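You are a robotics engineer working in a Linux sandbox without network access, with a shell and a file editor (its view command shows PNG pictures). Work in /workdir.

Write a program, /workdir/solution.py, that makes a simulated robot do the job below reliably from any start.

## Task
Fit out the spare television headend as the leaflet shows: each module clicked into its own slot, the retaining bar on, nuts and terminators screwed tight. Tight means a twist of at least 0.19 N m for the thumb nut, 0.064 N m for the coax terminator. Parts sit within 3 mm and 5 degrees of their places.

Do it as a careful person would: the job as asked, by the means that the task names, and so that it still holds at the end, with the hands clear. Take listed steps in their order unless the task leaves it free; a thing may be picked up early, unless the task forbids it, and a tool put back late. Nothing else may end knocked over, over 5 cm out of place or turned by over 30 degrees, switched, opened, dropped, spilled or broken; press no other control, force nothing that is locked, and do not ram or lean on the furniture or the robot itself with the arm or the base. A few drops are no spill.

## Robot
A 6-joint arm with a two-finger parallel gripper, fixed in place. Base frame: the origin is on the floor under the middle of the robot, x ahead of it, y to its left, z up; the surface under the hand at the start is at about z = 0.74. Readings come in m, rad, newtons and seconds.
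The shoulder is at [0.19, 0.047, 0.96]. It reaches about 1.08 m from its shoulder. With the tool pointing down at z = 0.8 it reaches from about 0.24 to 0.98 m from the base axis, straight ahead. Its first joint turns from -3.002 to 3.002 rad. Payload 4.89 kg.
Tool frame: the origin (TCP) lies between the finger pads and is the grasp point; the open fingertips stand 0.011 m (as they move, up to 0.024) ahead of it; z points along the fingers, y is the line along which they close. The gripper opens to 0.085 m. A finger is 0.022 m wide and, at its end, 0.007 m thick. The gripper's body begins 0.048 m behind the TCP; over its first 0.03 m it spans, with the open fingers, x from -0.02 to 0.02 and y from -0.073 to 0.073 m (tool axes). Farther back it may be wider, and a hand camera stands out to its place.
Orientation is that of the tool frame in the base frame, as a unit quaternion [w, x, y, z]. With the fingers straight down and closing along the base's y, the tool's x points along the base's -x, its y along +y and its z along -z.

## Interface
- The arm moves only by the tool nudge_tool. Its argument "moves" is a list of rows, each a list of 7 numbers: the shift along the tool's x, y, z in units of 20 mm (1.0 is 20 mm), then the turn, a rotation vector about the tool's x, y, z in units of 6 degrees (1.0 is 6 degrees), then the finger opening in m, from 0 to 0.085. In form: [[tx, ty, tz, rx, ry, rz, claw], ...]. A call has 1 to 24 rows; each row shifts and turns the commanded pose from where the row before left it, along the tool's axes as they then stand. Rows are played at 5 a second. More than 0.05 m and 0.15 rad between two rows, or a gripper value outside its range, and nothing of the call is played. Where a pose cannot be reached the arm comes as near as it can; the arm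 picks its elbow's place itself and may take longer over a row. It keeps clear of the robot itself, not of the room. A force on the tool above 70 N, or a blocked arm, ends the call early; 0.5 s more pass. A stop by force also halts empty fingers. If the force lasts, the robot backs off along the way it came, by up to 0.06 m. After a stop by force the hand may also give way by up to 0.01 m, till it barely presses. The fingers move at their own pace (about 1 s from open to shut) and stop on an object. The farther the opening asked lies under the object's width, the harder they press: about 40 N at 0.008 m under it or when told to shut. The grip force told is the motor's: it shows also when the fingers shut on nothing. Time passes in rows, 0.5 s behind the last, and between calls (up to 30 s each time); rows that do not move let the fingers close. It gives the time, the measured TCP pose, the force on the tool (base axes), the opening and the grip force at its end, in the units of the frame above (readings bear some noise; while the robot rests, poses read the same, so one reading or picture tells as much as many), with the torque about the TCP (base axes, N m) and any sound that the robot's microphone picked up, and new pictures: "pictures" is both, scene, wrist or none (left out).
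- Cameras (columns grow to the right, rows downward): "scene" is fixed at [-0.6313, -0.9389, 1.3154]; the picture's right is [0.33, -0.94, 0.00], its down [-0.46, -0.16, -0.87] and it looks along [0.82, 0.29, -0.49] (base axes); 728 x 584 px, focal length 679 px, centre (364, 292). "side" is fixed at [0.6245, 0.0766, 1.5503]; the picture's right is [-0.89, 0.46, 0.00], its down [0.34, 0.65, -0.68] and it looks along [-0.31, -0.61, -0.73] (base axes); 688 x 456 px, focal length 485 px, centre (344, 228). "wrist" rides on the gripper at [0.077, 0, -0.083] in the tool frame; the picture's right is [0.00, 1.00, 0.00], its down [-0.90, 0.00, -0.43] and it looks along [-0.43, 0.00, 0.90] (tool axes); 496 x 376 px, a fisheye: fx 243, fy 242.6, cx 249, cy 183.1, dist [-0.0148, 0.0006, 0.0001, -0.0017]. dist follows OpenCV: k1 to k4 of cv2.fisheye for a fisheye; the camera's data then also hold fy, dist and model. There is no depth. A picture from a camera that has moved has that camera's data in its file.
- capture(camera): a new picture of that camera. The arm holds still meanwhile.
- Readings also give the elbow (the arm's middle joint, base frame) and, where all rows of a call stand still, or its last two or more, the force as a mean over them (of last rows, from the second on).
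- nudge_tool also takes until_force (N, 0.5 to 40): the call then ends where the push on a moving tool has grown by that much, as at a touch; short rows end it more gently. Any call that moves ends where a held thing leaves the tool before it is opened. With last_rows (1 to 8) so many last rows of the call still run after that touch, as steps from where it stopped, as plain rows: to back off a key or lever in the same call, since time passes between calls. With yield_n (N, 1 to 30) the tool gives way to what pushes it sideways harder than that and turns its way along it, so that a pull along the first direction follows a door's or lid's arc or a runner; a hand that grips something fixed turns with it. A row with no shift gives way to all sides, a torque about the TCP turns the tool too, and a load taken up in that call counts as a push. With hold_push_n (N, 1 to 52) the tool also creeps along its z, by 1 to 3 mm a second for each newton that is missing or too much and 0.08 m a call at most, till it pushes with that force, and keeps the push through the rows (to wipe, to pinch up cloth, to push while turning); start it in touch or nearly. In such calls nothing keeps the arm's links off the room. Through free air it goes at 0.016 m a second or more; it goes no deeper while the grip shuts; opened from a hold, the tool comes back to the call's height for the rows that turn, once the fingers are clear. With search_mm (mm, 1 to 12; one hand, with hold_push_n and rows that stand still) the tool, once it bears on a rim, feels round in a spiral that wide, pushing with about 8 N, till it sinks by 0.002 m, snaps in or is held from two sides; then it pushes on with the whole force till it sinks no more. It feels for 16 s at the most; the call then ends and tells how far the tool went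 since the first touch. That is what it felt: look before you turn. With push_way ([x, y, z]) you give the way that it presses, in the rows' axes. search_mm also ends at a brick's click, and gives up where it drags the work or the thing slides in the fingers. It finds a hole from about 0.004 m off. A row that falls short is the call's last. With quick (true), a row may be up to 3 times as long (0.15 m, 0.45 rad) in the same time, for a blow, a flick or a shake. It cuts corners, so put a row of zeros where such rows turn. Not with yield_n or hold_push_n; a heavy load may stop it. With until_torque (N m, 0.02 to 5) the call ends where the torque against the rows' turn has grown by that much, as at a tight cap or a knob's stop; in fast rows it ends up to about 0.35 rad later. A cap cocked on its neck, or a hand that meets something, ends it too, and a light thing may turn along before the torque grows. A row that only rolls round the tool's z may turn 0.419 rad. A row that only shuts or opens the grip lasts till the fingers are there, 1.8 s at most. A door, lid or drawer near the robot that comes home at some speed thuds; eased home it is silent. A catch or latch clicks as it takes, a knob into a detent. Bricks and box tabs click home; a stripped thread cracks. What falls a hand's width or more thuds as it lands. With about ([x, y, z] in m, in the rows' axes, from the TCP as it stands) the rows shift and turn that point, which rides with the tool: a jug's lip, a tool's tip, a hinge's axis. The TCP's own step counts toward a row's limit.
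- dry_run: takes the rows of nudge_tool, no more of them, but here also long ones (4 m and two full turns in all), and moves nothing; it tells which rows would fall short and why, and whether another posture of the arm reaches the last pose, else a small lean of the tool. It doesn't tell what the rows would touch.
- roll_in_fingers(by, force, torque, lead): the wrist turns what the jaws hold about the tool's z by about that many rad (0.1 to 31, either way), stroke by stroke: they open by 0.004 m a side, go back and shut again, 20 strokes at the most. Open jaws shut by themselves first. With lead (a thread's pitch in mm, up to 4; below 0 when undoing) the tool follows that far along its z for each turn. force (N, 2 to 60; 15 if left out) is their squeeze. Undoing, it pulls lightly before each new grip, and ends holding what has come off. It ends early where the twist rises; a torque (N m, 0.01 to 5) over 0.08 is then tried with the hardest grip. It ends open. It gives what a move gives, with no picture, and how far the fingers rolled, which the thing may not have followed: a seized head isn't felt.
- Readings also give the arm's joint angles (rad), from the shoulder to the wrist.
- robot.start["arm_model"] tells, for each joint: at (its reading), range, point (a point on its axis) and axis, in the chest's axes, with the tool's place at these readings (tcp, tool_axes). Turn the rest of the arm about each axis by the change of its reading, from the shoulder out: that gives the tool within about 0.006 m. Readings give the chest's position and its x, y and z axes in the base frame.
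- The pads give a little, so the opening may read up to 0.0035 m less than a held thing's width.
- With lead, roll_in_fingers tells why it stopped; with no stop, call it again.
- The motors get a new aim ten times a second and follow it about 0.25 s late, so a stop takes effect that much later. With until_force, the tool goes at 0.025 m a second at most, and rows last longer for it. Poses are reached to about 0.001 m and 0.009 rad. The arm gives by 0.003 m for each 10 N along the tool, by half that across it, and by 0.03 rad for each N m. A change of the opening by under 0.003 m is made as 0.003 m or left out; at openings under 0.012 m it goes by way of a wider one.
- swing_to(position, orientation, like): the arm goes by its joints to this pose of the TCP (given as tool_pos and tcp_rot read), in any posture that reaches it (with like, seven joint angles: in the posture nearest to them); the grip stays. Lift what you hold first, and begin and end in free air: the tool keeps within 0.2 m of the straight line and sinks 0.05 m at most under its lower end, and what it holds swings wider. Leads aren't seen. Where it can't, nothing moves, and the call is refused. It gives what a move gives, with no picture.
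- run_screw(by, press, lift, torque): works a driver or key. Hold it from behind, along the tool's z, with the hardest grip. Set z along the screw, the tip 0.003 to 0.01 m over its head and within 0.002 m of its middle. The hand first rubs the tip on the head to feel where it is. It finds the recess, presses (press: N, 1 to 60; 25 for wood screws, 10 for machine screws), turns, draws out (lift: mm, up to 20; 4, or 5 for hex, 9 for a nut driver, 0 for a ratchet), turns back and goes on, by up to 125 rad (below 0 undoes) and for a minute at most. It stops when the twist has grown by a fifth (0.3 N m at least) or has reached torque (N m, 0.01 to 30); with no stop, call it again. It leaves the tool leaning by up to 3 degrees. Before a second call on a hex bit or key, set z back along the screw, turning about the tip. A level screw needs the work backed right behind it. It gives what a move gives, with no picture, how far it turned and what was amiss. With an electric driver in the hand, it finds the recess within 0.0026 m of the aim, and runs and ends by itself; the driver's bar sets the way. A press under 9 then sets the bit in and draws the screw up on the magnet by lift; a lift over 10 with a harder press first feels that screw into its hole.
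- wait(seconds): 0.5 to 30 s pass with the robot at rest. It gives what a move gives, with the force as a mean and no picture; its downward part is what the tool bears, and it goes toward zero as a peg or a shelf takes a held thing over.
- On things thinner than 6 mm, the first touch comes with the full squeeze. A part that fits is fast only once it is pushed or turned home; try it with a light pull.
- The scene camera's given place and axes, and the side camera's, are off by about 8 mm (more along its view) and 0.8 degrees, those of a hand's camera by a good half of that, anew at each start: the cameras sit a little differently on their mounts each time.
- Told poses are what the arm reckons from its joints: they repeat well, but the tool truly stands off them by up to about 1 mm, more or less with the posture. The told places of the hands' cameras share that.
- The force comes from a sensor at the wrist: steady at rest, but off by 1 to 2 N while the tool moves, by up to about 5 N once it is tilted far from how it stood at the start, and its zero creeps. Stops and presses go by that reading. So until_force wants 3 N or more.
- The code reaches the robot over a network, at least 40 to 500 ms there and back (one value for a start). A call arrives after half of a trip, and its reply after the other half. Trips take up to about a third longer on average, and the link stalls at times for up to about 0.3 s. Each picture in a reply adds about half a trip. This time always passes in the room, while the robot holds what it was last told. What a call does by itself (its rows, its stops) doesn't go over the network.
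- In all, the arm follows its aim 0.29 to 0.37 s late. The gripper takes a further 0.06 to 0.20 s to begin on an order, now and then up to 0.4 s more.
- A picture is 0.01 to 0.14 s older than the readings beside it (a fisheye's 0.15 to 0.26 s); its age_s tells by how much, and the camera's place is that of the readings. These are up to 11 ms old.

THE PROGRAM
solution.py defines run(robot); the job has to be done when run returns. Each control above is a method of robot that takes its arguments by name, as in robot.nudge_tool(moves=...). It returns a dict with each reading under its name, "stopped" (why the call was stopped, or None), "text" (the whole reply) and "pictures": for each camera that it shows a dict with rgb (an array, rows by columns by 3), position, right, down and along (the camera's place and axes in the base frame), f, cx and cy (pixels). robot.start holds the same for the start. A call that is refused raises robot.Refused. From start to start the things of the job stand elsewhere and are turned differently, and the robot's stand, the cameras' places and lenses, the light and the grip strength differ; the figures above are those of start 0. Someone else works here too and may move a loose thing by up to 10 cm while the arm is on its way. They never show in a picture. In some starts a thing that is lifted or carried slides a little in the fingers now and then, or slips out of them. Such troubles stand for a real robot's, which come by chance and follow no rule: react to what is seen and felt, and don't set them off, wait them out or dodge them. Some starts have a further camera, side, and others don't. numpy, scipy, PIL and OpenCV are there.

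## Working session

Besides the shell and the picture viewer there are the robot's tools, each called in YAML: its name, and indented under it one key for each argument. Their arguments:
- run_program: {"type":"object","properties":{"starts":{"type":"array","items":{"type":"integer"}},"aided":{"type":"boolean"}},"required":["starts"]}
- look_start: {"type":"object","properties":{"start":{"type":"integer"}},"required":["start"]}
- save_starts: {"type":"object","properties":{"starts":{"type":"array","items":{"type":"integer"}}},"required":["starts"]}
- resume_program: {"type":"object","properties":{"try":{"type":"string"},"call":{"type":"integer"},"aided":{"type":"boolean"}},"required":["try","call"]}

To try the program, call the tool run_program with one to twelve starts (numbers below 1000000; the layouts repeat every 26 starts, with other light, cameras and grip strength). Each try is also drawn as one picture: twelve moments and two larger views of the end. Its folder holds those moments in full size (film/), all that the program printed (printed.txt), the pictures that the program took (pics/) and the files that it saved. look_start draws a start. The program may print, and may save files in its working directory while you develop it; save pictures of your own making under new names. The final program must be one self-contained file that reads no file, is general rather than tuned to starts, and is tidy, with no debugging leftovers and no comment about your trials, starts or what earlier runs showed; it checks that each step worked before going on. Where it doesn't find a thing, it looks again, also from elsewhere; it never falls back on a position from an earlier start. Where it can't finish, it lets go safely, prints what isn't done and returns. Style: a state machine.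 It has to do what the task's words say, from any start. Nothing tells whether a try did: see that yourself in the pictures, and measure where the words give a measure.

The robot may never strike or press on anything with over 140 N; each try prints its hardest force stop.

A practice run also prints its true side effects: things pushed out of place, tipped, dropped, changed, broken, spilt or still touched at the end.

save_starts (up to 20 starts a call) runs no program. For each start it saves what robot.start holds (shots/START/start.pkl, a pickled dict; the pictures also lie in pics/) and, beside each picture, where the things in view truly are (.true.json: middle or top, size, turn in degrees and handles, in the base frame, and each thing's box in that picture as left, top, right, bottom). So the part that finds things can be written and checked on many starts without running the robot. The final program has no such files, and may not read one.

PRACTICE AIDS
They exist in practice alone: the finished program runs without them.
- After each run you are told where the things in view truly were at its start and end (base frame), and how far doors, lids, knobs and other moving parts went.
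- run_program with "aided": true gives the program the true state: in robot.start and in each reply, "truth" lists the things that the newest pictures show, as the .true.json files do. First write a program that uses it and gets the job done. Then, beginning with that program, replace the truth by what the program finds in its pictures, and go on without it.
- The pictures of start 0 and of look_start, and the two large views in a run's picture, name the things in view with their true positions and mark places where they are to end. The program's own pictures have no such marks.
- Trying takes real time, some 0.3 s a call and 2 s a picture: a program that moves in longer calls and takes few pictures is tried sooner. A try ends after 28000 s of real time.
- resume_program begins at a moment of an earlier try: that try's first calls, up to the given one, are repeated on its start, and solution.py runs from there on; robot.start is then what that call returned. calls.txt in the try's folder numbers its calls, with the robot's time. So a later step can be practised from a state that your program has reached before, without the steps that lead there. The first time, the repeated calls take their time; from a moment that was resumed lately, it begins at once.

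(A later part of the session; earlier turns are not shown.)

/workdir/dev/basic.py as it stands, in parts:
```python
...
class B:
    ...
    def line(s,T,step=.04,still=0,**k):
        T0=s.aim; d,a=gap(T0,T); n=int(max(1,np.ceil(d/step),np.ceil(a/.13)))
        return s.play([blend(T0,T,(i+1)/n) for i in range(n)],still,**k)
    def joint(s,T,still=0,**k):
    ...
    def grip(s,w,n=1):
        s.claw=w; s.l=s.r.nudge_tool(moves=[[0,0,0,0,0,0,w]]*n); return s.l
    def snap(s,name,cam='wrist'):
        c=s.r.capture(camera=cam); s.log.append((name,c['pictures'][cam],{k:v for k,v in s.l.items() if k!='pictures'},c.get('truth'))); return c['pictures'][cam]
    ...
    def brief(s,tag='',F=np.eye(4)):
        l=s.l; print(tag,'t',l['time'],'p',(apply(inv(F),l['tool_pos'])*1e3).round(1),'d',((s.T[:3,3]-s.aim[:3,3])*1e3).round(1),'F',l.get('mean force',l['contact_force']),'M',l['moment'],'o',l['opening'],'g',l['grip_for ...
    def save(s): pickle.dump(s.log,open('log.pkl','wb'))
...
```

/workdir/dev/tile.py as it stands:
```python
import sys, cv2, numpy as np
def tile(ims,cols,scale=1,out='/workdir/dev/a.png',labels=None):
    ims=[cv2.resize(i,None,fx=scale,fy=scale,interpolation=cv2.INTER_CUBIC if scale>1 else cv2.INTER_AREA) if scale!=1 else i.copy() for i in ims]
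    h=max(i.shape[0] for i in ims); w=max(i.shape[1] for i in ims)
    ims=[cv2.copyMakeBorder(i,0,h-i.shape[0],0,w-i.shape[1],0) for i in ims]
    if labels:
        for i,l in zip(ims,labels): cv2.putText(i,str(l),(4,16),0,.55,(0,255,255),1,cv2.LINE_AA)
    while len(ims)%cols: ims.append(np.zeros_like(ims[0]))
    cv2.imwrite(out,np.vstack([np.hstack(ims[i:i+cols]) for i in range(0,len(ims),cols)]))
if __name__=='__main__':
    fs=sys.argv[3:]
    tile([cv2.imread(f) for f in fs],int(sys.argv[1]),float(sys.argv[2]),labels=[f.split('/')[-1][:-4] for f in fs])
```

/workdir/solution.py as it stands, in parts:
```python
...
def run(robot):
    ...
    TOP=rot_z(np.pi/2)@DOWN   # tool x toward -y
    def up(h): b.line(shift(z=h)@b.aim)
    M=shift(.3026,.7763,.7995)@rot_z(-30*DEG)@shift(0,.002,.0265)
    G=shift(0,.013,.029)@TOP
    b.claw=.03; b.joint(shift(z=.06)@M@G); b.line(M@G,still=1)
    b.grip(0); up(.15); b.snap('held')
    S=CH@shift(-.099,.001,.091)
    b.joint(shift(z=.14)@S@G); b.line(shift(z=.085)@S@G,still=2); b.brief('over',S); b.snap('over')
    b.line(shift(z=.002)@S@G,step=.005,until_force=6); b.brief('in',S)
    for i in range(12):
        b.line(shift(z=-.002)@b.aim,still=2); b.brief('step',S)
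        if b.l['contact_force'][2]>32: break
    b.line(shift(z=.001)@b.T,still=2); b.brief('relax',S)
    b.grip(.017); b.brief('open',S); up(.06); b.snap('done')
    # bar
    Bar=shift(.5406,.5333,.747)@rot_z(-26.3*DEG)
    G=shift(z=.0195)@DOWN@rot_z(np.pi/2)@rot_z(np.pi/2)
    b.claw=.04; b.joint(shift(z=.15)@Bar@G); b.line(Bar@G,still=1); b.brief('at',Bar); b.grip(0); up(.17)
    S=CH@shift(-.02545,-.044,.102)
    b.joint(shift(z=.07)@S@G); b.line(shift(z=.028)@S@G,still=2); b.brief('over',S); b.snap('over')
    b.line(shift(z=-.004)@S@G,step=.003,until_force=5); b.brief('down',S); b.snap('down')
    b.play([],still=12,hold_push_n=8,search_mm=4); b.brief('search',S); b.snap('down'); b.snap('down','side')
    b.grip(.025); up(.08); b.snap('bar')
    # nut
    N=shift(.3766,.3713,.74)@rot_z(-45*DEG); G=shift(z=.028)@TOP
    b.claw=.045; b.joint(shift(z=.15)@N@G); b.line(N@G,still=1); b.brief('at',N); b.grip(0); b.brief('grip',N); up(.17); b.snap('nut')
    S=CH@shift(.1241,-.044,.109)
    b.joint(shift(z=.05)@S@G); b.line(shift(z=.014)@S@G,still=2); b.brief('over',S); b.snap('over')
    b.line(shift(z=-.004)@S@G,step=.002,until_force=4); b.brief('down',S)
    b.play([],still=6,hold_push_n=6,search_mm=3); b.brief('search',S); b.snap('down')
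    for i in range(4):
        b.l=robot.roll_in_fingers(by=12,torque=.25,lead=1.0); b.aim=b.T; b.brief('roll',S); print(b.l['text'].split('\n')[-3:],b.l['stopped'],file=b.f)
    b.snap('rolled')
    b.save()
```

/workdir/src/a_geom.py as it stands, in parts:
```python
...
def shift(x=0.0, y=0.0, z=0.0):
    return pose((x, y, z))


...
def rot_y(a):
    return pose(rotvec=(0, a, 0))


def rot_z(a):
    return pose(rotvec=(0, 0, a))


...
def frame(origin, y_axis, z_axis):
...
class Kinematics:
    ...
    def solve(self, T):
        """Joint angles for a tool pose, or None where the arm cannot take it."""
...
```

View /workdir/dev/a.png

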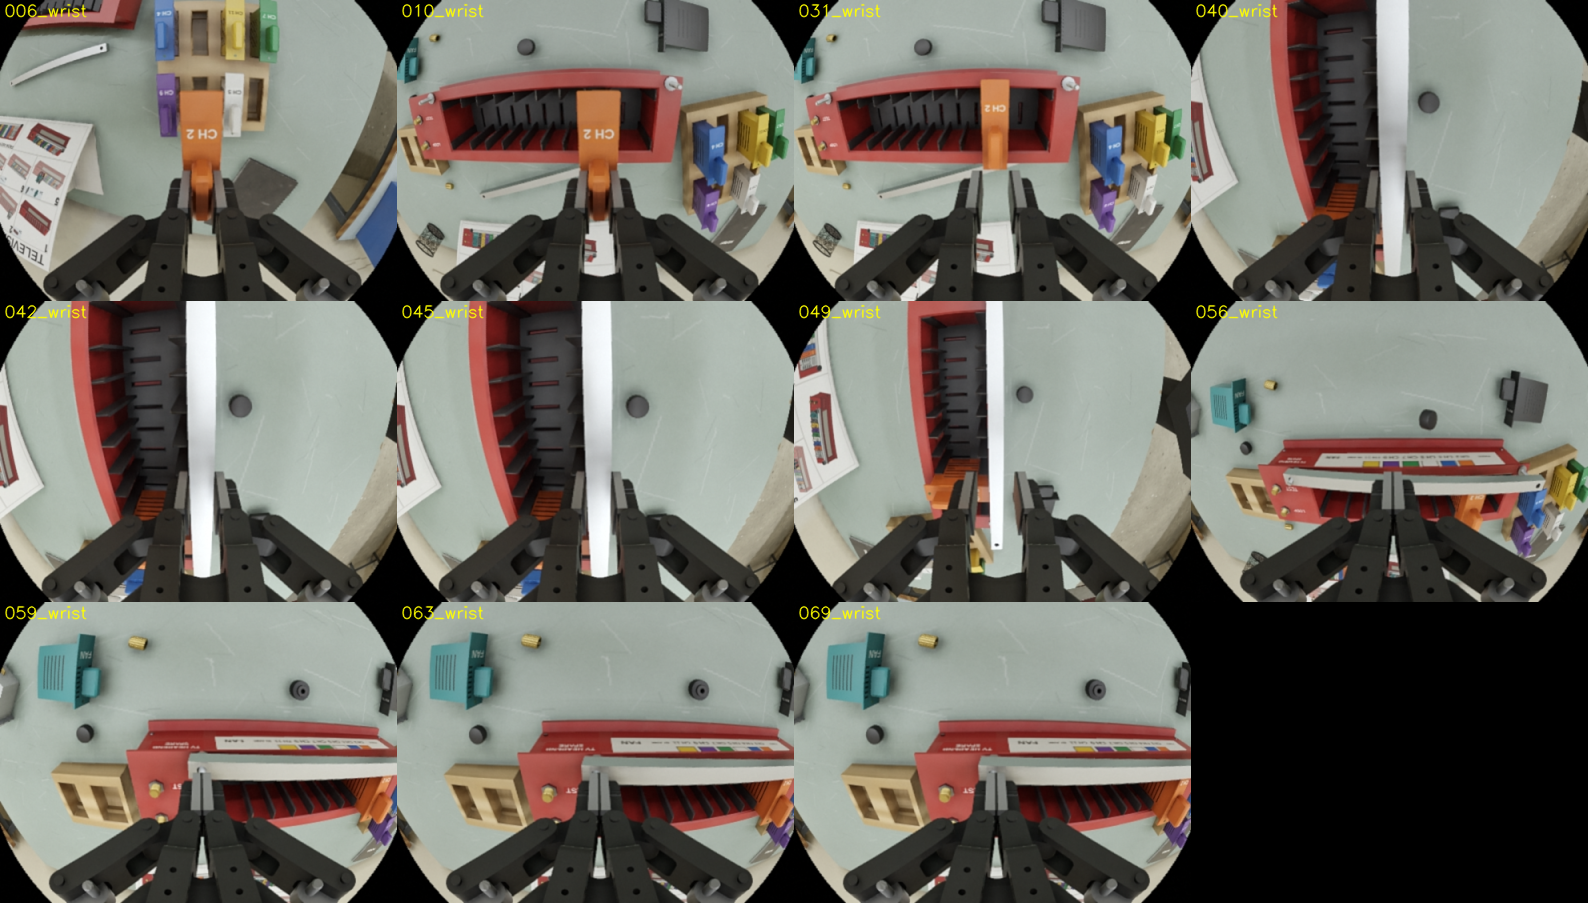

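```bash
cd /workdir && python3 - <<'E'
s=open('solution.py').read()
a=s.index("    b.line(shift(z=.002)@S@G,step=.005"); e=s.index("    b.line(shift(z=.001)@b.T")
s=s[:a]+"""    b.line(shift(z=.06)@S@G,step=.005,until_force=6); b.brief('in',S)
    b.line(shift(z=-.012)@S@G,step=.004,until_force=18); b.brief('in',S)
    for i in range(12):
        b.line(shift(z=-.002)@b.aim,still=2); b.brief('step',S)
        if b.l['contact_force'][2]>32: break
"""+s[e:]
s=s.replace("N=shift(.3766,.3713,.74)@rot_z(-45*DEG)","N=shift(.6142,.2064,.74)@rot_z(-45*DEG)")
s=s.replace("    b.save()","""    up(.06); b.snap('nut on')
    # terminator: z axis toward the closed end
    Tm=frame([.4722,.1921,.7475],[np.cos(26*DEG),np.sin(26*DEG),0],[np.cos(-64*DEG),np.sin(-64*DEG),0])@shift(z=-.010)
    print(Tm,file=b.f)
    sg=np.sign(Tm[2,0]); Tm=Tm@rot_z(0 if sg>0 else np.pi)
    G=shift(-.0062+.0078,0,.0175-.0078)@rot_y(45*DEG)@DOWN@rot_z(np.pi)@shift(z=-.024)
    if b.K.solve(Tm@G) is None or (Tm@G)[2,0]<0: G=G@rot_z(np.pi)
    print(Tm@G,file=b.f)
    b.claw=.035; b.joint(shift(z=.2)@Tm@G); b.line(Tm@G@shift(z=-.03)); b.line(Tm@G,still=1); b.brief('at'); b.grip(0); b.brief('grip'); up(.2); b.snap('term')
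    b.save()""")
open('solution.py','w').write(s)
E
```

```text
(no output)
```

run_program:
  starts: [3]
  aided: true

```text
start 3: the program ran to its end; ended at 256 s after 60 calls; force stops 0; side effects: he end1 is still touched; picture: runs/009_start3/film.png
truly, at the start (base frame, m): retaining bar middle [0.541, 0.534, 0.747], turned 154.0 degrees; power module middle [0.691, 0.008, 0.763], turned -179.0 degrees; fan module middle [0.555, 0.136, 0.758], turned -57.0 degrees; channel card middle [0.303, 0.777, 0.799], turned -30.0 degrees; channel card middle [0.288, 0.659, 0.799], turned -30.0 degrees; channel card middle [0.263, 0.8, 0.799], turned -30.0 degrees; channel card middle [0.169, 0.727, 0.799], turned -30.0 degrees; channel card middle [0.343, 0.754, 0.799], turned -30.0 degrees; channel card middle [0.209, 0.704, 0.799], turned -30.0 degrees; blank filler middle [0.198, 0.501, 0.752], turned 134.0 degrees; thumb nut middle [0.377, 0.372, 0.748], turned 160.0 degrees; thumb nut middle [0.615, 0.207, 0.748], turned 158.0 degrees; coax terminator middle [0.742, 0.384, 0.747], turned 134.0 degrees; coax terminator middle [0.472, 0.193, 0.747], turned -64.0 degrees; headend chassis middle [0.438, 0.438, 0.799], turned -45.0 degrees; module stand middle [0.698, 0.278, 0.758], turned -45.0 degrees
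truly, at the end (base frame, m): retaining bar middle [0.389, 0.426, 0.843], turned 135.0 degrees; power module middle [0.691, 0.008, 0.763], turned -179.0 degrees; fan module middle [0.555, 0.136, 0.758], turned -57.0 degrees; channel card middle [0.367, 0.507, 0.805], turned -45.0 degrees; channel card middle [0.288, 0.659, 0.799], turned -30.0 degrees; channel card middle [0.263, 0.8, 0.799], turned -30.0 degrees; channel card middle [0.169, 0.727, 0.799], turned -30.0 degrees; channel card middle [0.343, 0.754, 0.799], turned -30.0 degrees; channel card middle [0.209, 0.704, 0.799], turned -30.0 degrees; blank filler middle [0.198, 0.501, 0.752], turned 134.0 degrees; thumb nut middle [0.377, 0.372, 0.748], turned 160.0 degrees; thumb nut middle [0.495, 0.319, 0.858], turned 134.0 degrees; coax terminator middle [0.742, 0.384, 0.747], turned 134.0 degrees; coax terminator middle [0.472, 0.193, 0.947], turned 34.0 degrees; headend chassis middle [0.438, 0.438, 0.799], turned -45.0 degrees; module stand middle [0.698, 0.278, 0.758], turned -45.0 degrees
```

```bash
cd /workdir && R=$(ls -d runs/* | tail -1); cat $R/notes.txt; python3 dev/tile.py 4 .8 $(ls $R/pics/*wrist.png | tail -n +4)
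```

```text
over t 11.5 p [  0.2  13.4 113.5] d [ 0.4  0.2 -0.5] F [0.04, -0.04, -1.54] M [0.02, 0.0, 0.03] o 0.012 g 35.8 stop  {}
in t 13.1 p [  0.2  12.7 102.7] d [0. 0. 0.] F [-0.9, -1.1, 0.3] M [0.03, 0.01, 0.01] o 0.012 g 35.7 stop stopped in row 5: the force on the tool chang {}
in t 18.0 p [-0.5 13.5 33.1] d [0. 0. 0.] F [-0.4, -0.1, 1.5] M [-0.03, 0.08, 0.03] o 0.012 g 36.3 stop stopped in row 22: the force on the tool chan {'heard': 'snap'}
step t 19.3 p [-0.5 13.5 33.1] d [0. 0. 2.] F [-1.01, -0.45, 5.2] M [-0.02, -0.01, 0.01] o 0.012 g 35.8 stop  {}
step t 20.6 p [-0.5 13.5 33.1] d [0. 0. 4.] F [-1.79, -1.23, 9.74] M [0.11, -0.14, 0.01] o 0.012 g 35.9 stop  {}
step t 21.9 p [-0.5 13.5 33.1] d [0. 0. 6.] F [-2.61, -2.11, 14.01] M [0.2, -0.2, 0.0] o 0.012 g 35.9 stop  {}
step t 23.2 p [-0.5 13.5 33.1] d [0. 0. 8.] F [-3.41, -3.05, 18.42] M [0.17, -0.22, 0.01] o 0.012 g 35.3 stop  {}
step t 24.6 p [-0.4 13.4 33. ] d [ 0.  -0.1  9.9] F [-4.17, -3.88, 23.01] M [-0.08, 0.02, 0.01] o 0.012 g 36.1 stop  {}
step t 25.9 p [-0.5 13.3 33. ] d [-0.1 -0.1 11.9] F [-4.93, -4.72, 27.61] M [-0.25, 0.23, 0.01] o 0.012 g 35.6 stop  {}
step t 27.2 p [-0.5 13.3 33. ] d [-0.1 -0.1 13.9] F [-5.68, -5.49, 31.87] M [-0.12, 0.07, 0.02] o 0.012 g 35.4 stop  {}
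relax t 28.5 p [-0.5 13.3 33. ] d [ 0.  0. -1.] F [-0.29, 0.2, -0.35] M [-0.01, -0.06, 0.02] o 0.012 g 36.2 stop  {}
open t 29.6 p [-0.7 12.5 33.9] d [-0.7 -0.4 -0.1] F [-0.22, 0.02, -0.37] M [-0.02, -0.02, 0.01] o 0.0173 g 0.0 stop  {}
at t 36.1 p [ 0.2  0.2 20.7] d [0.3 0.1 1.2] F [-0.1, -0.1, 0.5] M [0.02, -0.03, 0.04] o 0.0403 g 0.0 stop  {}
over t 42.7 p [ 0.4 -0.4 47.7] d [-0.  -0.5  0.2] F [0.06, -0.02, -1.41] M [0.01, -0.04, 0.02] o 0.0152 g 35.7 stop  {}
down t 45.2 p [ 0.9  0.3 28.4] d [0. 0. 0.] F [0.1, 0.3, -2.3] M [0.0, -0.06, -0.07] o 0.0147 g 35.9 stop stopped in row 9: the force on the tool chang {}
search t 51.5 p [-0.8  2.  21.5] d [0. 0. 0.] F [0.6, 0.85, 5.42] M [0.08, -0.05, -0.01] o 0.0152 g 36.3 stop stopped in row 12: it sank and bears again, o {'the tool went since the first touch': [0.0002, 0.002, -0.0001]}
at t 58.9 p [-0.1  0.1 28. ] d [0.  0.2 0. ] F [0.0, 0.0, 0.3] M [0.01, 0.01, 0.01] o 0.0448 g 0.1 stop  {}
grip t 60.4 p [-0.1  0.1 28. ] d [0.  0.2 0. ] F [-0.04, -0.14, 0.39] M [0.08, -0.01, 0.01] o 0.0243 g 35.8 stop  {}
over t 65.0 p [-0.4  0.2 41.7] d [-0.2  0.4 -0.3] F [0.42, 0.24, -0.25] M [0.04, 0.02, 0.02] o 0.0243 g 35.3 stop  {}
down t 66.8 p [-0.6 -0.  34.9] d [0. 0. 0.] F [-0.4, -0.4, 0.7] M [0.03, 0.01, 0.03] o 0.0243 g 36.0 stop stopped in row 6: the force on the tool chang {}
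search t 71.2 p [-0.6 -0.  34.9] d [0. 0. 0.] F [-0.69, -1.04, 5.91] M [0.04, -0.08, 0.01] o 0.0243 g 35.9 stop stopped in row 6: it sank and bears again, or {'the tool went since the first touch': [-0.0001, -0.0001, 0.0]}
roll t 114.1 p [-0.2  0.2 34.1] d [0. 0. 0.] F [0.18, -0.11, 0.07] M [0.0, 0.04, 0.0] o 0.0365 g 0.0 stop  {'fingers rolled': 12.008, 'strokes': 5}
['chest axes: [[1.0, 0.0, 0.0], [0.0, 1.0, 0.0], [0.0, 0.0, 1.0]]', 'fingers rolled: 12.008', 'strokes: 5'] None
roll t 166.1 p [-1.   0.4 32.2] d [0. 0. 0.] F [0.3, -0.1, -0.07] M [0.03, -0.02, 0.0] o 0.0365 g 0.1 stop  {'fingers rolled': 12.008, 'strokes': 5}
['chest axes: [[1.0, 0.0, 0.0], [0.0, 1.0, 0.0], [0.0, 0.0, 1.0]]', 'fingers rolled: 12.008', 'strokes: 5'] None
roll t 219.8 p [-0.5  1.4 31. ] d [0. 0. 0.] F [-0.13, -0.17, 0.25] M [0.0, -0.05, -0.01] o 0.0365 g 0.0 stop  {'fingers rolled': 12.008, 'strokes': 5}
['chest axes: [[1.0, 0.0, 0.0], [0.0, 1.0, 0.0], [0.0, 0.0, 1.0]]', 'fingers rolled: 12.008', 'strokes: 5'] None
roll t 245.0 p [-0.9  1.2 31.1] d [0. 0. 0.] F [0.11, 0.07, 0.32] M [-0.02, -0.02, 0.02] o 0.0371 g 0.1 stop the twist at the wrist rose to the torque ask {'fingers rolled': 1.937, 'strokes': 4}
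['fingers rolled: 1.937', 'strokes: 4', 'stopped: the twist at the wrist rose to the torque asked for'] the twist at the wrist rose to the torque asked for
[[ 0.      0.8988  0.4384  0.4678]
 [ 0.      0.4384 -0.8988  0.2011]
 [-1.      0.      0.      0.7475]
 [ 0.      0.      0.      1.    ]]
[[-0.31    0.8988 -0.31    0.4795]
 [ 0.6355  0.4384  0.6355  0.1771]
 [ 0.7071 -0.     -0.7071  0.7661]
 [ 0.      0.      0.      1.    ]]
at t 252.5 p [479.3 177.6 766.1] d [-0.2  0.5  0. ] F [1.9, -1.9, -0.5] M [0.27, 0.25, 0.13] o 0.0347 g 0.1 stop  {}
grip t 254.2 p [479.4 177.5 766.1] d [-0.1  0.4  0. ] F [1.87, -1.47, -0.69] M [0.22, 0.25, 0.14] o 0.0147 g 36.2 stop  {}
```

View /workdir/dev/a.png

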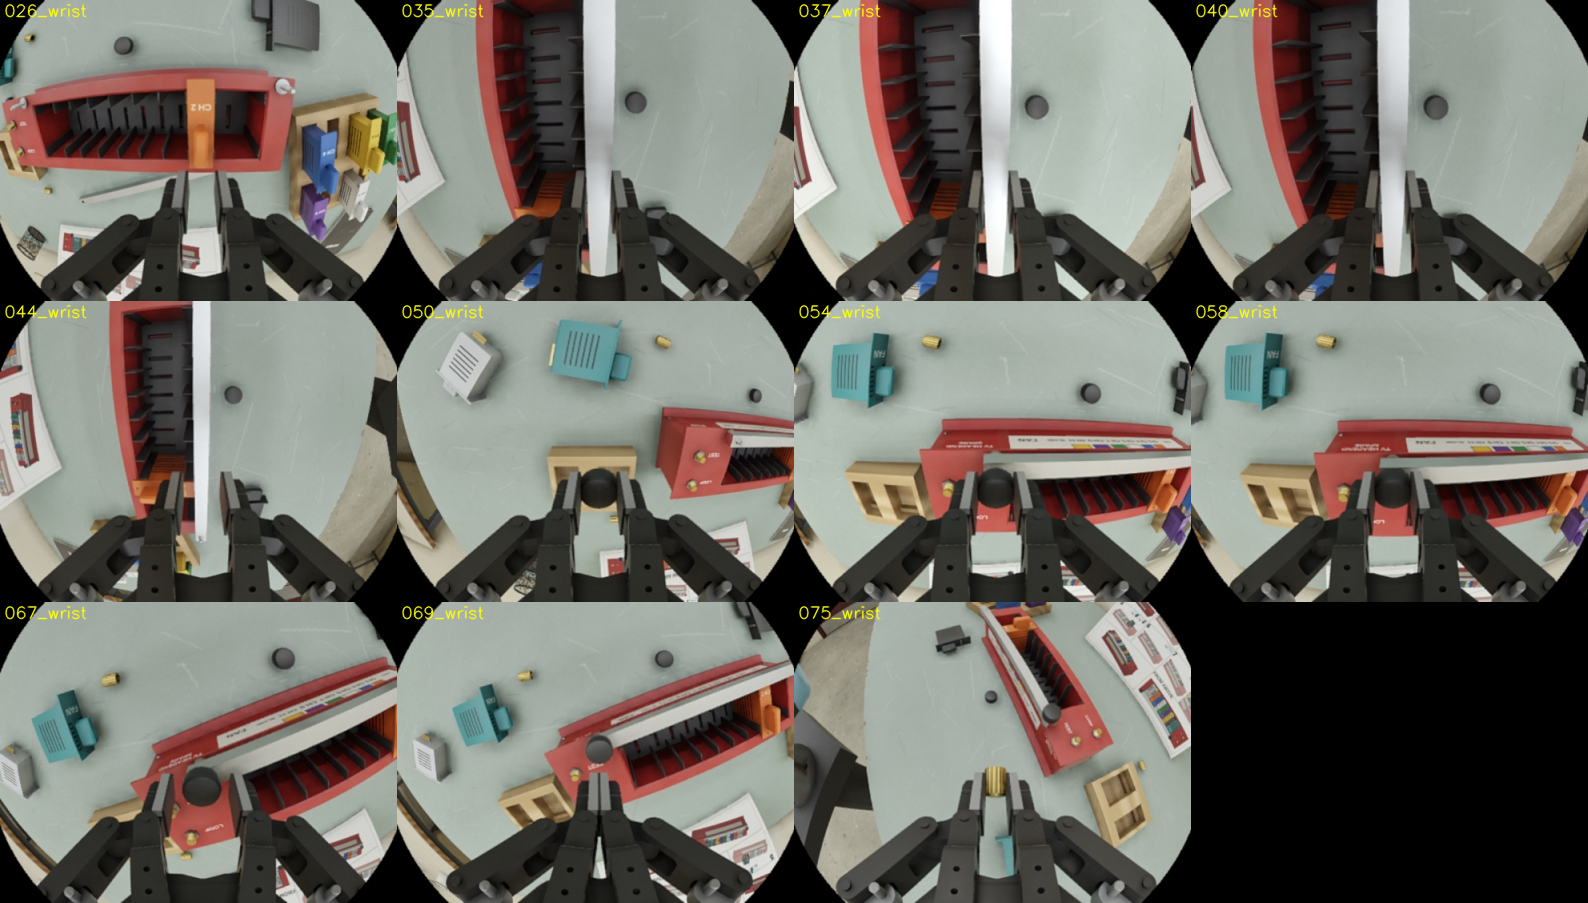

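```bash
cd /workdir && ls -la . src dev runs | head -80 && cat src/a_geom.py
```

```text
.:
total 36
drwxr-xr-x  8 agent agent 4096 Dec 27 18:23 .
drwxr-xr-x 22 root  root  4096 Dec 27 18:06 ..
drwxr-xr-x  3 agent agent 4096 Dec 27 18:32 dev
drwxr-xr-x  2 agent agent 4096 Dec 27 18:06 pics
drwxr-xr-x 12 agent agent 4096 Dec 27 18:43 runs
drwxr-xr-x 28 agent agent 4096 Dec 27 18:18 shots
-rw-r--r--  1 agent agent 2885 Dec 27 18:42 solution.py
drwxr-xr-x  3 agent agent 4096 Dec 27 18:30 src
drwxr-xr-x  3 agent agent 4096 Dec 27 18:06 start0

dev:
total 38472
drwxr-xr-x 3 agent agent    4096 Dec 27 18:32 .
drwxr-xr-x 8 agent agent    4096 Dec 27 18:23 ..
drwxr-xr-x 2 agent agent    4096 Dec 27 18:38 __pycache__
-rw-r--r-- 1 agent agent 1814196 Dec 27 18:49 a.png
-rw-r--r-- 1 agent agent 1610942 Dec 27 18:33 b.png
-rw-r--r-- 1 agent agent    4151 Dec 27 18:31 ba.py
-rw-r--r-- 1 agent agent    3229 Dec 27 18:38 basic.py
-rw-r--r-- 1 agent agent     300 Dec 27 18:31 c3.py
-rw-r--r-- 1 agent agent    1968 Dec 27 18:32 ch_par.pkl
-rw-r--r-- 1 agent agent    1356 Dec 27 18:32 m_ch.py
-rw-r--r-- 1 agent agent    1887 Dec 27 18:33 m_mod.py
-rw-r--r-- 1 agent agent 5574651 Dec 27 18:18 m_scene_0.png
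-rw-r--r-- 1 agent agent 5050522 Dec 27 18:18 m_scene_18.png
-rw-r--r-- 1 agent agent 5451560 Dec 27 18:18 m_scene_9.png
-rw-r--r-- 1 agent agent 4530529 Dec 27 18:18 m_side_0.png
-rw-r--r-- 1 agent agent 3773880 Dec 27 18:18 m_side_18.png
-rw-r--r-- 1 agent agent 4388575 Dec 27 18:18 m_side_9.png
-rw-r--r-- 1 agent agent 2550849 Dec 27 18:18 m_wrist_0.png
-rw-r--r-- 1 agent agent 2199758 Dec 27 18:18 m_wrist_18.png
-rw-r--r-- 1 agent agent 2366575 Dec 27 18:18 m_wrist_9.png
-rw-r--r-- 1 agent agent     864 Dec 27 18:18 mont.py
-rw-r--r-- 1 agent agent     683 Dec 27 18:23 t_kin.py
-rw-r--r-- 1 agent agent     809 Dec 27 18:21 tile.py
-rw-r--r-- 1 agent agent     993 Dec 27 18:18 truth.py
-rw-r--r-- 1 agent agent    2131 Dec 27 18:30 vis0.py

runs:
total 48
drwxr-xr-x 12 agent agent 4096 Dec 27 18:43 .
drwxr-xr-x  8 agent agent 4096 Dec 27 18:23 ..
drwxr-xr-x  3 agent agent 4096 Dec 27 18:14 002_start1
drwxr-xr-x  4 agent agent 4096 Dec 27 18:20 004_start0
drwxr-xr-x  4 agent agent 4096 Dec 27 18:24 005_start3
drwxr-xr-x  4 agent agent 4096 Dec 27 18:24 005_start4
drwxr-xr-x  4 agent agent 4096 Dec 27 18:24 005_start5
drwxr-xr-x  4 agent agent 4096 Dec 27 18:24 005_start6
drwxr-xr-x  4 agent agent 4096 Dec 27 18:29 006_start3
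drwxr-xr-x  4 agent agent 4096 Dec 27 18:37 007_start3
drwxr-xr-x  4 agent agent 4096 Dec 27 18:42 008_start3
drwxr-xr-x  4 agent agent 4096 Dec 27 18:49 009_start3

src:
total 28
drwxr-xr-x 3 agent agent 4096 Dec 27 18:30 .
drwxr-xr-x 8 agent agent 4096 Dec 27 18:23 ..
drwxr-xr-x 2 agent agent 4096 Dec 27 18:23 __pycache__
-rw-r--r-- 1 agent agent 4528 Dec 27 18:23 a_geom.py
-rw-r--r-- 1 agent agent 5681 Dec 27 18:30 b_shape.py
import cv2
import numpy as np
from scipy.spatial.transform import Rotation

# --------------------------------------------------------------------------------------------
# Poses are 4 x 4 matrices; lengths are in metres and angles in radians.
# --------------------------------------------------------------------------------------------
MM = 1e-3
DEG = np.pi / 180
UP = np.array([0.0, 0.0, 1.0])


def pose(xyz=(0, 0, 0), rotvec=(0, 0, 0)):
    T = np.eye(4)
    T[:3, :3] = cv2.Rodrigues(np.array(rotvec, float))[0]
    T[:3, 3] = xyz
    return T


def shift(x=0.0, y=0.0, z=0.0):
    return pose((x, y, z))


def rot_x(a):
    return pose(rotvec=(a, 0, 0))


def rot_y(a):
    return pose(rotvec=(0, a, 0))


def rot_z(a):
    return pose(rotvec=(0, 0, a))


def inv(T):
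    out = np.eye(4)
    out[:3, :3] = T[:3, :3].T
    out[:3, 3] = -T[:3, :3].T @ T[:3, 3]
    return out


def apply(T, points):
    return np.asarray(points, float) @ T[:3, :3].T + T[:3, 3]


def unit(v):
    v = np.asarray(v, float)
    return v / np.maximum(np.linalg.norm(v, axis=-1, keepdims=True), 1e-12)


def wrap(a):
    return (a + np.pi) % (2 * np.pi) - np.pi


def rotvec_of(T):
    return Rotation.from_matrix(T[:3, :3]).as_rotvec()


def yaw_of(T):
    return np.arctan2(T[1, 0], T[0, 0])


def gap(A, B):
    """Distance and angle between two poses."""
    return np.linalg.norm(A[:3, 3] - B[:3, 3]), np.linalg.norm(rotvec_of(inv(A) @ B))


def blend(A, B, s):
    T = A @ pose(rotvec=s * rotvec_of(inv(A) @ B))
    T[:3, 3] = (1 - s) * A[:3, 3] + s * B[:3, 3]
    return T


def frame(origin, y_axis, z_axis):
    T = np.eye(4)
    T[:3, 2] = unit(z_axis)
    T[:3, 0] = unit(np.cross(y_axis, z_axis))
    T[:3, 1] = np.cross(T[:3, 2], T[:3, 0])
    T[:3, 3] = origin
    return T


DOWN = rot_y(np.pi)


class Kinematics:
    """Closed-form model of the arm, in the elbow-up, wrist-down posture."""

    def __init__(self, start):
        model = start["arm_model"]
        points = np.array(model["point"]) + start["chest position"]
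        tcp = np.array(model["tcp"]) + start["chest position"]
        side = np.array(model["axis"][1])
        tool_z = np.array(model["axis"][6])

        def in_plane(v):
            return np.linalg.norm(v - side * (v @ side))

        self.base = points[0]
        self.upper = in_plane(points[3] - points[1])
        self.fore = in_plane(points[4] - points[3])
        self.offset = (points[5] - points[0]) @ side
        self.wrist = -(tcp - points[5]) @ np.array(model["axis"][5])
        self.hand = (tcp - points[5]) @ tool_z
        self.limits = np.delete(np.array(model["range"]), 2, axis=0)

    def links(self, q):
        """Frames of the shoulder, the elbow, the wrist's first joint and the tool."""
        shoulder = shift(*self.base) @ rot_z(q[0]) @ rot_y(q[1])
        elbow = shoulder @ shift(z=self.upper) @ rot_y(q[2])
        wrist = elbow @ shift(z=self.fore) @ rot_y(-q[3])
        tool = (wrist @ shift(self.wrist, self.offset) @ rot_x(np.pi / 2 - q[4]) @ DOWN
                @ rot_z(q[5]) @ shift(z=self.hand))
        return shoulder, elbow, wrist, tool

    def forward(self, q):
        return self.links(q)[3]

    def solve(self, T):
        """Joint angles for a tool pose, or None where the arm cannot take it."""
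        z = T[:3, 2]
        centre = T[:3, 3] - self.hand * z - self.base
        radius = np.hypot(centre[0], centre[1])
        if radius < self.offset + 0.08:
            return None
        q0 = wrap(np.arctan2(centre[1], centre[0]) - np.arcsin(self.offset / radius))
        out = np.array([np.cos(q0), np.sin(q0), 0.0])
        side = np.array([-out[1], out[0], 0.0])
        q4 = np.arccos(np.clip(z @ side, -1, 1))
        pitch = np.arctan2(-z @ out, -z[2])
        ahead = np.cos(pitch) * out - np.sin(pitch) * UP
        q5 = np.arctan2(T[:3, 1] @ ahead, -T[:3, 0] @ ahead)
        joint = centre - self.wrist * ahead
        r, h = joint @ out, joint[2]
        cos_elbow = (r * r + h * h - self.upper ** 2 - self.fore ** 2) / (2 * self.upper * self.fore)
        if abs(cos_elbow) > 1:
            return None
        q2 = np.arccos(cos_elbow)
        q1 = np.arctan2(r, h) - np.arctan2(self.fore * np.sin(q2), self.upper + self.fore * cos_elbow)
        q = np.array([q0, q1, q2, q1 + q2 - pitch, q4, q5])
        margin = np.array([0.05, 0.05, 0.15, 0.05, 0.05, 0.06])
        inside = np.all(q > self.limits[:, 0] + margin) and np.all(q < self.limits[:, 1] - margin)
        return q if inside and 0.4 < q4 < np.pi - 0.4 else None
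```

```bash
cd /workdir && cat src/b_shape.py && cat dev/basic.py
```

```text
from a_geom import *  # BUILD-DROP


# --------------------------------------------------------------------------------------------
# Shapes: unions of upright prisms, for drawing outlines and for keeping clear
# --------------------------------------------------------------------------------------------
class Prism:
    """A convex polygon (counter-clockwise) drawn out along z, with edges rounded by `bevel`."""

    def __init__(self, corners, z0, z1, bevel=0.0, smooth=False, at=np.eye(4)):
        corners = np.array(corners, float)
        n = len(corners)
        along = unit(np.roll(corners, -1, axis=0) - corners)
        sides = np.column_stack([along[:, 1], -along[:, 0], np.zeros(n)])
        before = np.roll(sides, 1, axis=0)
        inset = (sides + before) / (1 + np.sum(sides * before, axis=1, keepdims=True))
        low = np.column_stack([corners, np.full(n, z0 + bevel)]) - bevel * inset
        high = low + UP * (z1 - z0 - 2 * bevel)
        ups = np.tile(UP, (n, 1))
        R = at[:3, :3]
        self.starts = apply(at, np.vstack([low, high, low]))
        self.ends = apply(at, np.vstack([np.roll(low, -1, axis=0), np.roll(high, -1, axis=0), high]))
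        self.faces = np.stack([np.vstack([sides, sides, sides]), np.vstack([-ups, ups, before])], 1) @ R.T
        self.bevel = np.full(3 * n, bevel)
        self.smooth = np.repeat([False, False, smooth], n)
        self.normals = np.vstack([sides, UP, -UP]) @ R.T
        depths = np.r_[np.sum(sides[:, :2] * corners, axis=1), z1, -z0]
        self.depths = depths + self.normals @ at[:3, 3]
        self.corners = apply(at, np.column_stack([np.tile(corners, (2, 1)), np.repeat([z0, z1], n)]))

    def distance(self, points):
        """Signed distance of points from the prism; too small rather than too large near edges."""
        return (points @ self.normals.T - self.depths).max(axis=-1)

    def blocks(self, eye, points, grow):
        """Which points the prism, grown by `grow`, hides from the eye."""
        rate = (points - eye) @ self.normals.T
        rate[np.abs(rate) < 1e-12] = 1e-12
        t = (self.depths + grow - self.normals @ eye) / rate
        enter = np.where(rate < 0, t, 0).max(axis=1)
        leave = np.where(rate > 0, t, 1).min(axis=1)
        return enter < np.minimum(leave, 1)


def box(x, y, z, bevel=0.0, at=np.eye(4)):
    """A box from ranges in mm; a single number is a width about zero."""
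    (x0, x1), (y0, y1), (z0, z1) = [MM * np.array((-r / 2, r / 2) if np.isscalar(r) else r) for r in (x, y, z)]
    return Prism([(x0, y0), (x1, y0), (x1, y1), (x0, y1)], z0, z1, bevel * MM, at=at)


def cylinder(diameter, z, xy=(0, 0), bevel=0.0, sides=20, at=np.eye(4)):
    """An upright cylinder, in mm."""
    a = np.arange(sides) * 2 * np.pi / sides
    corners = np.column_stack([np.cos(a), np.sin(a)]) * diameter / (1 + np.cos(np.pi / sides)) + xy
    return Prism(corners * MM, z[0] * MM, z[1] * MM, bevel * MM, smooth=True, at=at)


class Shape:
    def __init__(self, *prisms):
        self.prisms = prisms
        for name in ("starts", "ends", "faces", "bevel", "smooth", "corners"):
            setattr(self, name, np.concatenate([getattr(p, name) for p in prisms]))
        self.owner = np.concatenate([np.full(len(p.bevel), i) for i, p in enumerate(prisms)])
        self.low, self.high = self.corners.min(axis=0), self.corners.max(axis=0)
        self.centre = (self.low + self.high) / 2
        self.radius = np.linalg.norm(self.corners - self.centre, axis=1).max()

    def distance(self, points):
        return np.min([p.distance(points) for p in self.prisms], axis=0)

    def blocks(self, eye, points, grow):
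        return np.any([p.blocks(eye, points, grow) for p in self.prisms], axis=0)

    def stations(self, spacing):
        """Edge numbers and fractions of points spread along the edges."""
        length = np.linalg.norm(self.ends - self.starts, axis=1)
        count = np.maximum(1, np.round(length / spacing)).astype(int)
        edge = np.repeat(np.arange(len(count)), count)
        first = np.repeat(np.cumsum(count) - count, count)
        return edge, (np.arange(len(edge)) - first + 0.5) / count[edge]

    def edge_points(self, eye, edge, fraction):
        """Points on the edges as the eye sees them, their tangents and outward ways, and the faces in view."""
        along = self.ends[edge] - self.starts[edge]
        points = self.starts[edge] + fraction[:, None] * along
        faces = self.faces[edge]
        ray = unit(eye - points)
        front = np.sum(np.einsum("nij,nj->ni", faces, ray) > 0, axis=1)
        middle = unit(faces.sum(axis=1))
        outward = unit(np.cross(along, ray))
        outward *= np.where(np.sum(outward * middle, axis=1) < 0, -1, 1)[:, None]
        points += self.bevel[edge, None] * np.where(front[:, None] == 1, outward, middle)
        return points, unit(along), outward, front

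    def outline(self, eye, spacing):
        """The stations that the eye sees, on rims and on sharp creases."""
        edge, fraction = self.stations(spacing)
        points, _, _, front = self.edge_points(eye, edge, fraction)
        keep = (front == 1) | ((front == 2) & ~self.smooth[edge] & (self.bevel[edge] < 1.2 * MM))
        edge, fraction, points = edge[keep], fraction[keep], points[keep]
        across = (self.faces[edge, 0] - self.faces[edge, 1]) * 0.3 * MM
        keep = np.ones(len(edge), bool)
        for i, prism in enumerate(self.prisms):
            joined = np.minimum(prism.distance(points + across), prism.distance(points - across)) < 0
            keep &= (self.owner[edge] == i) | ~(joined | prism.blocks(eye, points, -0.1 * MM))
        return edge[keep], fraction[keep]
import sys,pickle,time; sys.path.insert(0,'/workdir/src')
from a_geom import *
np.set_printoptions(suppress=True,linewidth=160,precision=4)
def tool(r):
    T=np.eye(4); q=r['tcp_rot']; T[:3,:3]=Rotation.from_quat([*q[1:],q[0]]).as_matrix(); T[:3,3]=r['tool_pos']; return T
def camT(p):
    C=np.eye(4); C[:3,:3]=Rotation.from_matrix(np.array([p['right'],p['down'],p['along']]).T).as_matrix(); C[:3,3]=p['position']; return C
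X0=frame([.077,0,-.083],[-.902,0,-.431],[-.431,0,.902])
class B:
    def __init__(s,r):
        s.r=r; s.l=r.start; s.log=[]; s.claw=min(.085,r.start['opening']); s.aim=tool(s.l); s.f=open('notes.txt','w')
        s.K=Kinematics(pickle.load(open('/workdir/shots/0/start.pkl','rb')))
    @property
    def T(s): return tool(s.l)
    def rows(s,Ts,T0=None):
        T=s.aim; out=[]
        for N in Ts:
            D=inv(T)@N; out.append([*map(float,D[:3,3]/.02),*map(float,rotvec_of(D)/(6*DEG)),float(s.claw)]); T=N
        return out
    def play(s,Ts,still=0,**k):
        rows=s.rows(Ts)+[[0,0,0,0,0,0,s.claw]]*still
        for i in range(0,len(rows),24):
            s.l=s.r.nudge_tool(moves=rows[i:i+24],**k)
            if s.l['stopped']: break
        s.aim=s.T if s.l['stopped'] or 'hold_push_n' in k else Ts[-1] if Ts else s.aim
        return s.l
    def line(s,T,step=.04,still=0,**k):
        T0=s.aim; d,a=gap(T0,T); n=int(max(1,np.ceil(d/step),np.ceil(a/.13)))
        return s.play([blend(T0,T,(i+1)/n) for i in range(n)],still,**k)
    def joint(s,T,still=0,**k):
        q0=np.delete(s.l['joint angles'],2); q1=s.K.solve(T)
        if q1 is None: print('unreachable'); return None
        n=1
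        while True:
            Ts=[s.K.forward(q0+(q1-q0)*i/n) for i in range(n+1)]
            g=np.array([gap(a,b) for a,b in zip(Ts,Ts[1:])]).max(0)
            if g[0]<.045 and g[1]<.14: break
            n+=1
        return s.play(Ts[1:],still,**k)
    def grip(s,w,n=1):
        s.claw=w; s.l=s.r.nudge_tool(moves=[[0,0,0,0,0,0,w]]*n); return s.l
    def snap(s,name,cam='wrist'):
        c=s.r.capture(camera=cam); s.log.append((name,c['pictures'][cam],{k:v for k,v in s.l.items() if k!='pictures'},c.get('truth'))); return c['pictures'][cam]
    def look(s,name,tgt,dist,az,tilt=0,snap=True):
        """camera looks at tgt from dist; tool x points to azimuth az; tilt = camera axis from vertical (+ = looks toward -x tool)"""
        C=shift(*tgt)@rot_z(az+np.pi)@DOWN@rot_y(-tilt+.4456)@pose(rotvec=rotvec_of(X0))@shift(z=-dist)
        T=C@inv(X0)
        if s.joint(T,still=2) is not None and snap: s.snap(name)
    def brief(s,tag='',F=np.eye(4)):
        l=s.l; print(tag,'t',l['time'],'p',(apply(inv(F),l['tool_pos'])*1e3).round(1),'d',((s.T[:3,3]-s.aim[:3,3])*1e3).round(1),'F',l.get('mean force',l['contact_force']),'M',l['moment'],'o',l['opening'],'g',l['grip_force'],'stop',(l['stopped'] or '')[:45],{k:v for k,v in l.items() if k not in KNOWN and not k.startswith(('joints allow','stopped in'))},file=s.f,flush=True)
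    def save(s): pickle.dump(s.log,open('log.pkl','wb'))
KNOWN={'stopped','text','time','tool_pos','tcp_rot','contact_force','moment','opening','grip_force','joint angles','elbow','chest position','chest axes','pictures','truth','mean force','arm_model'}
```

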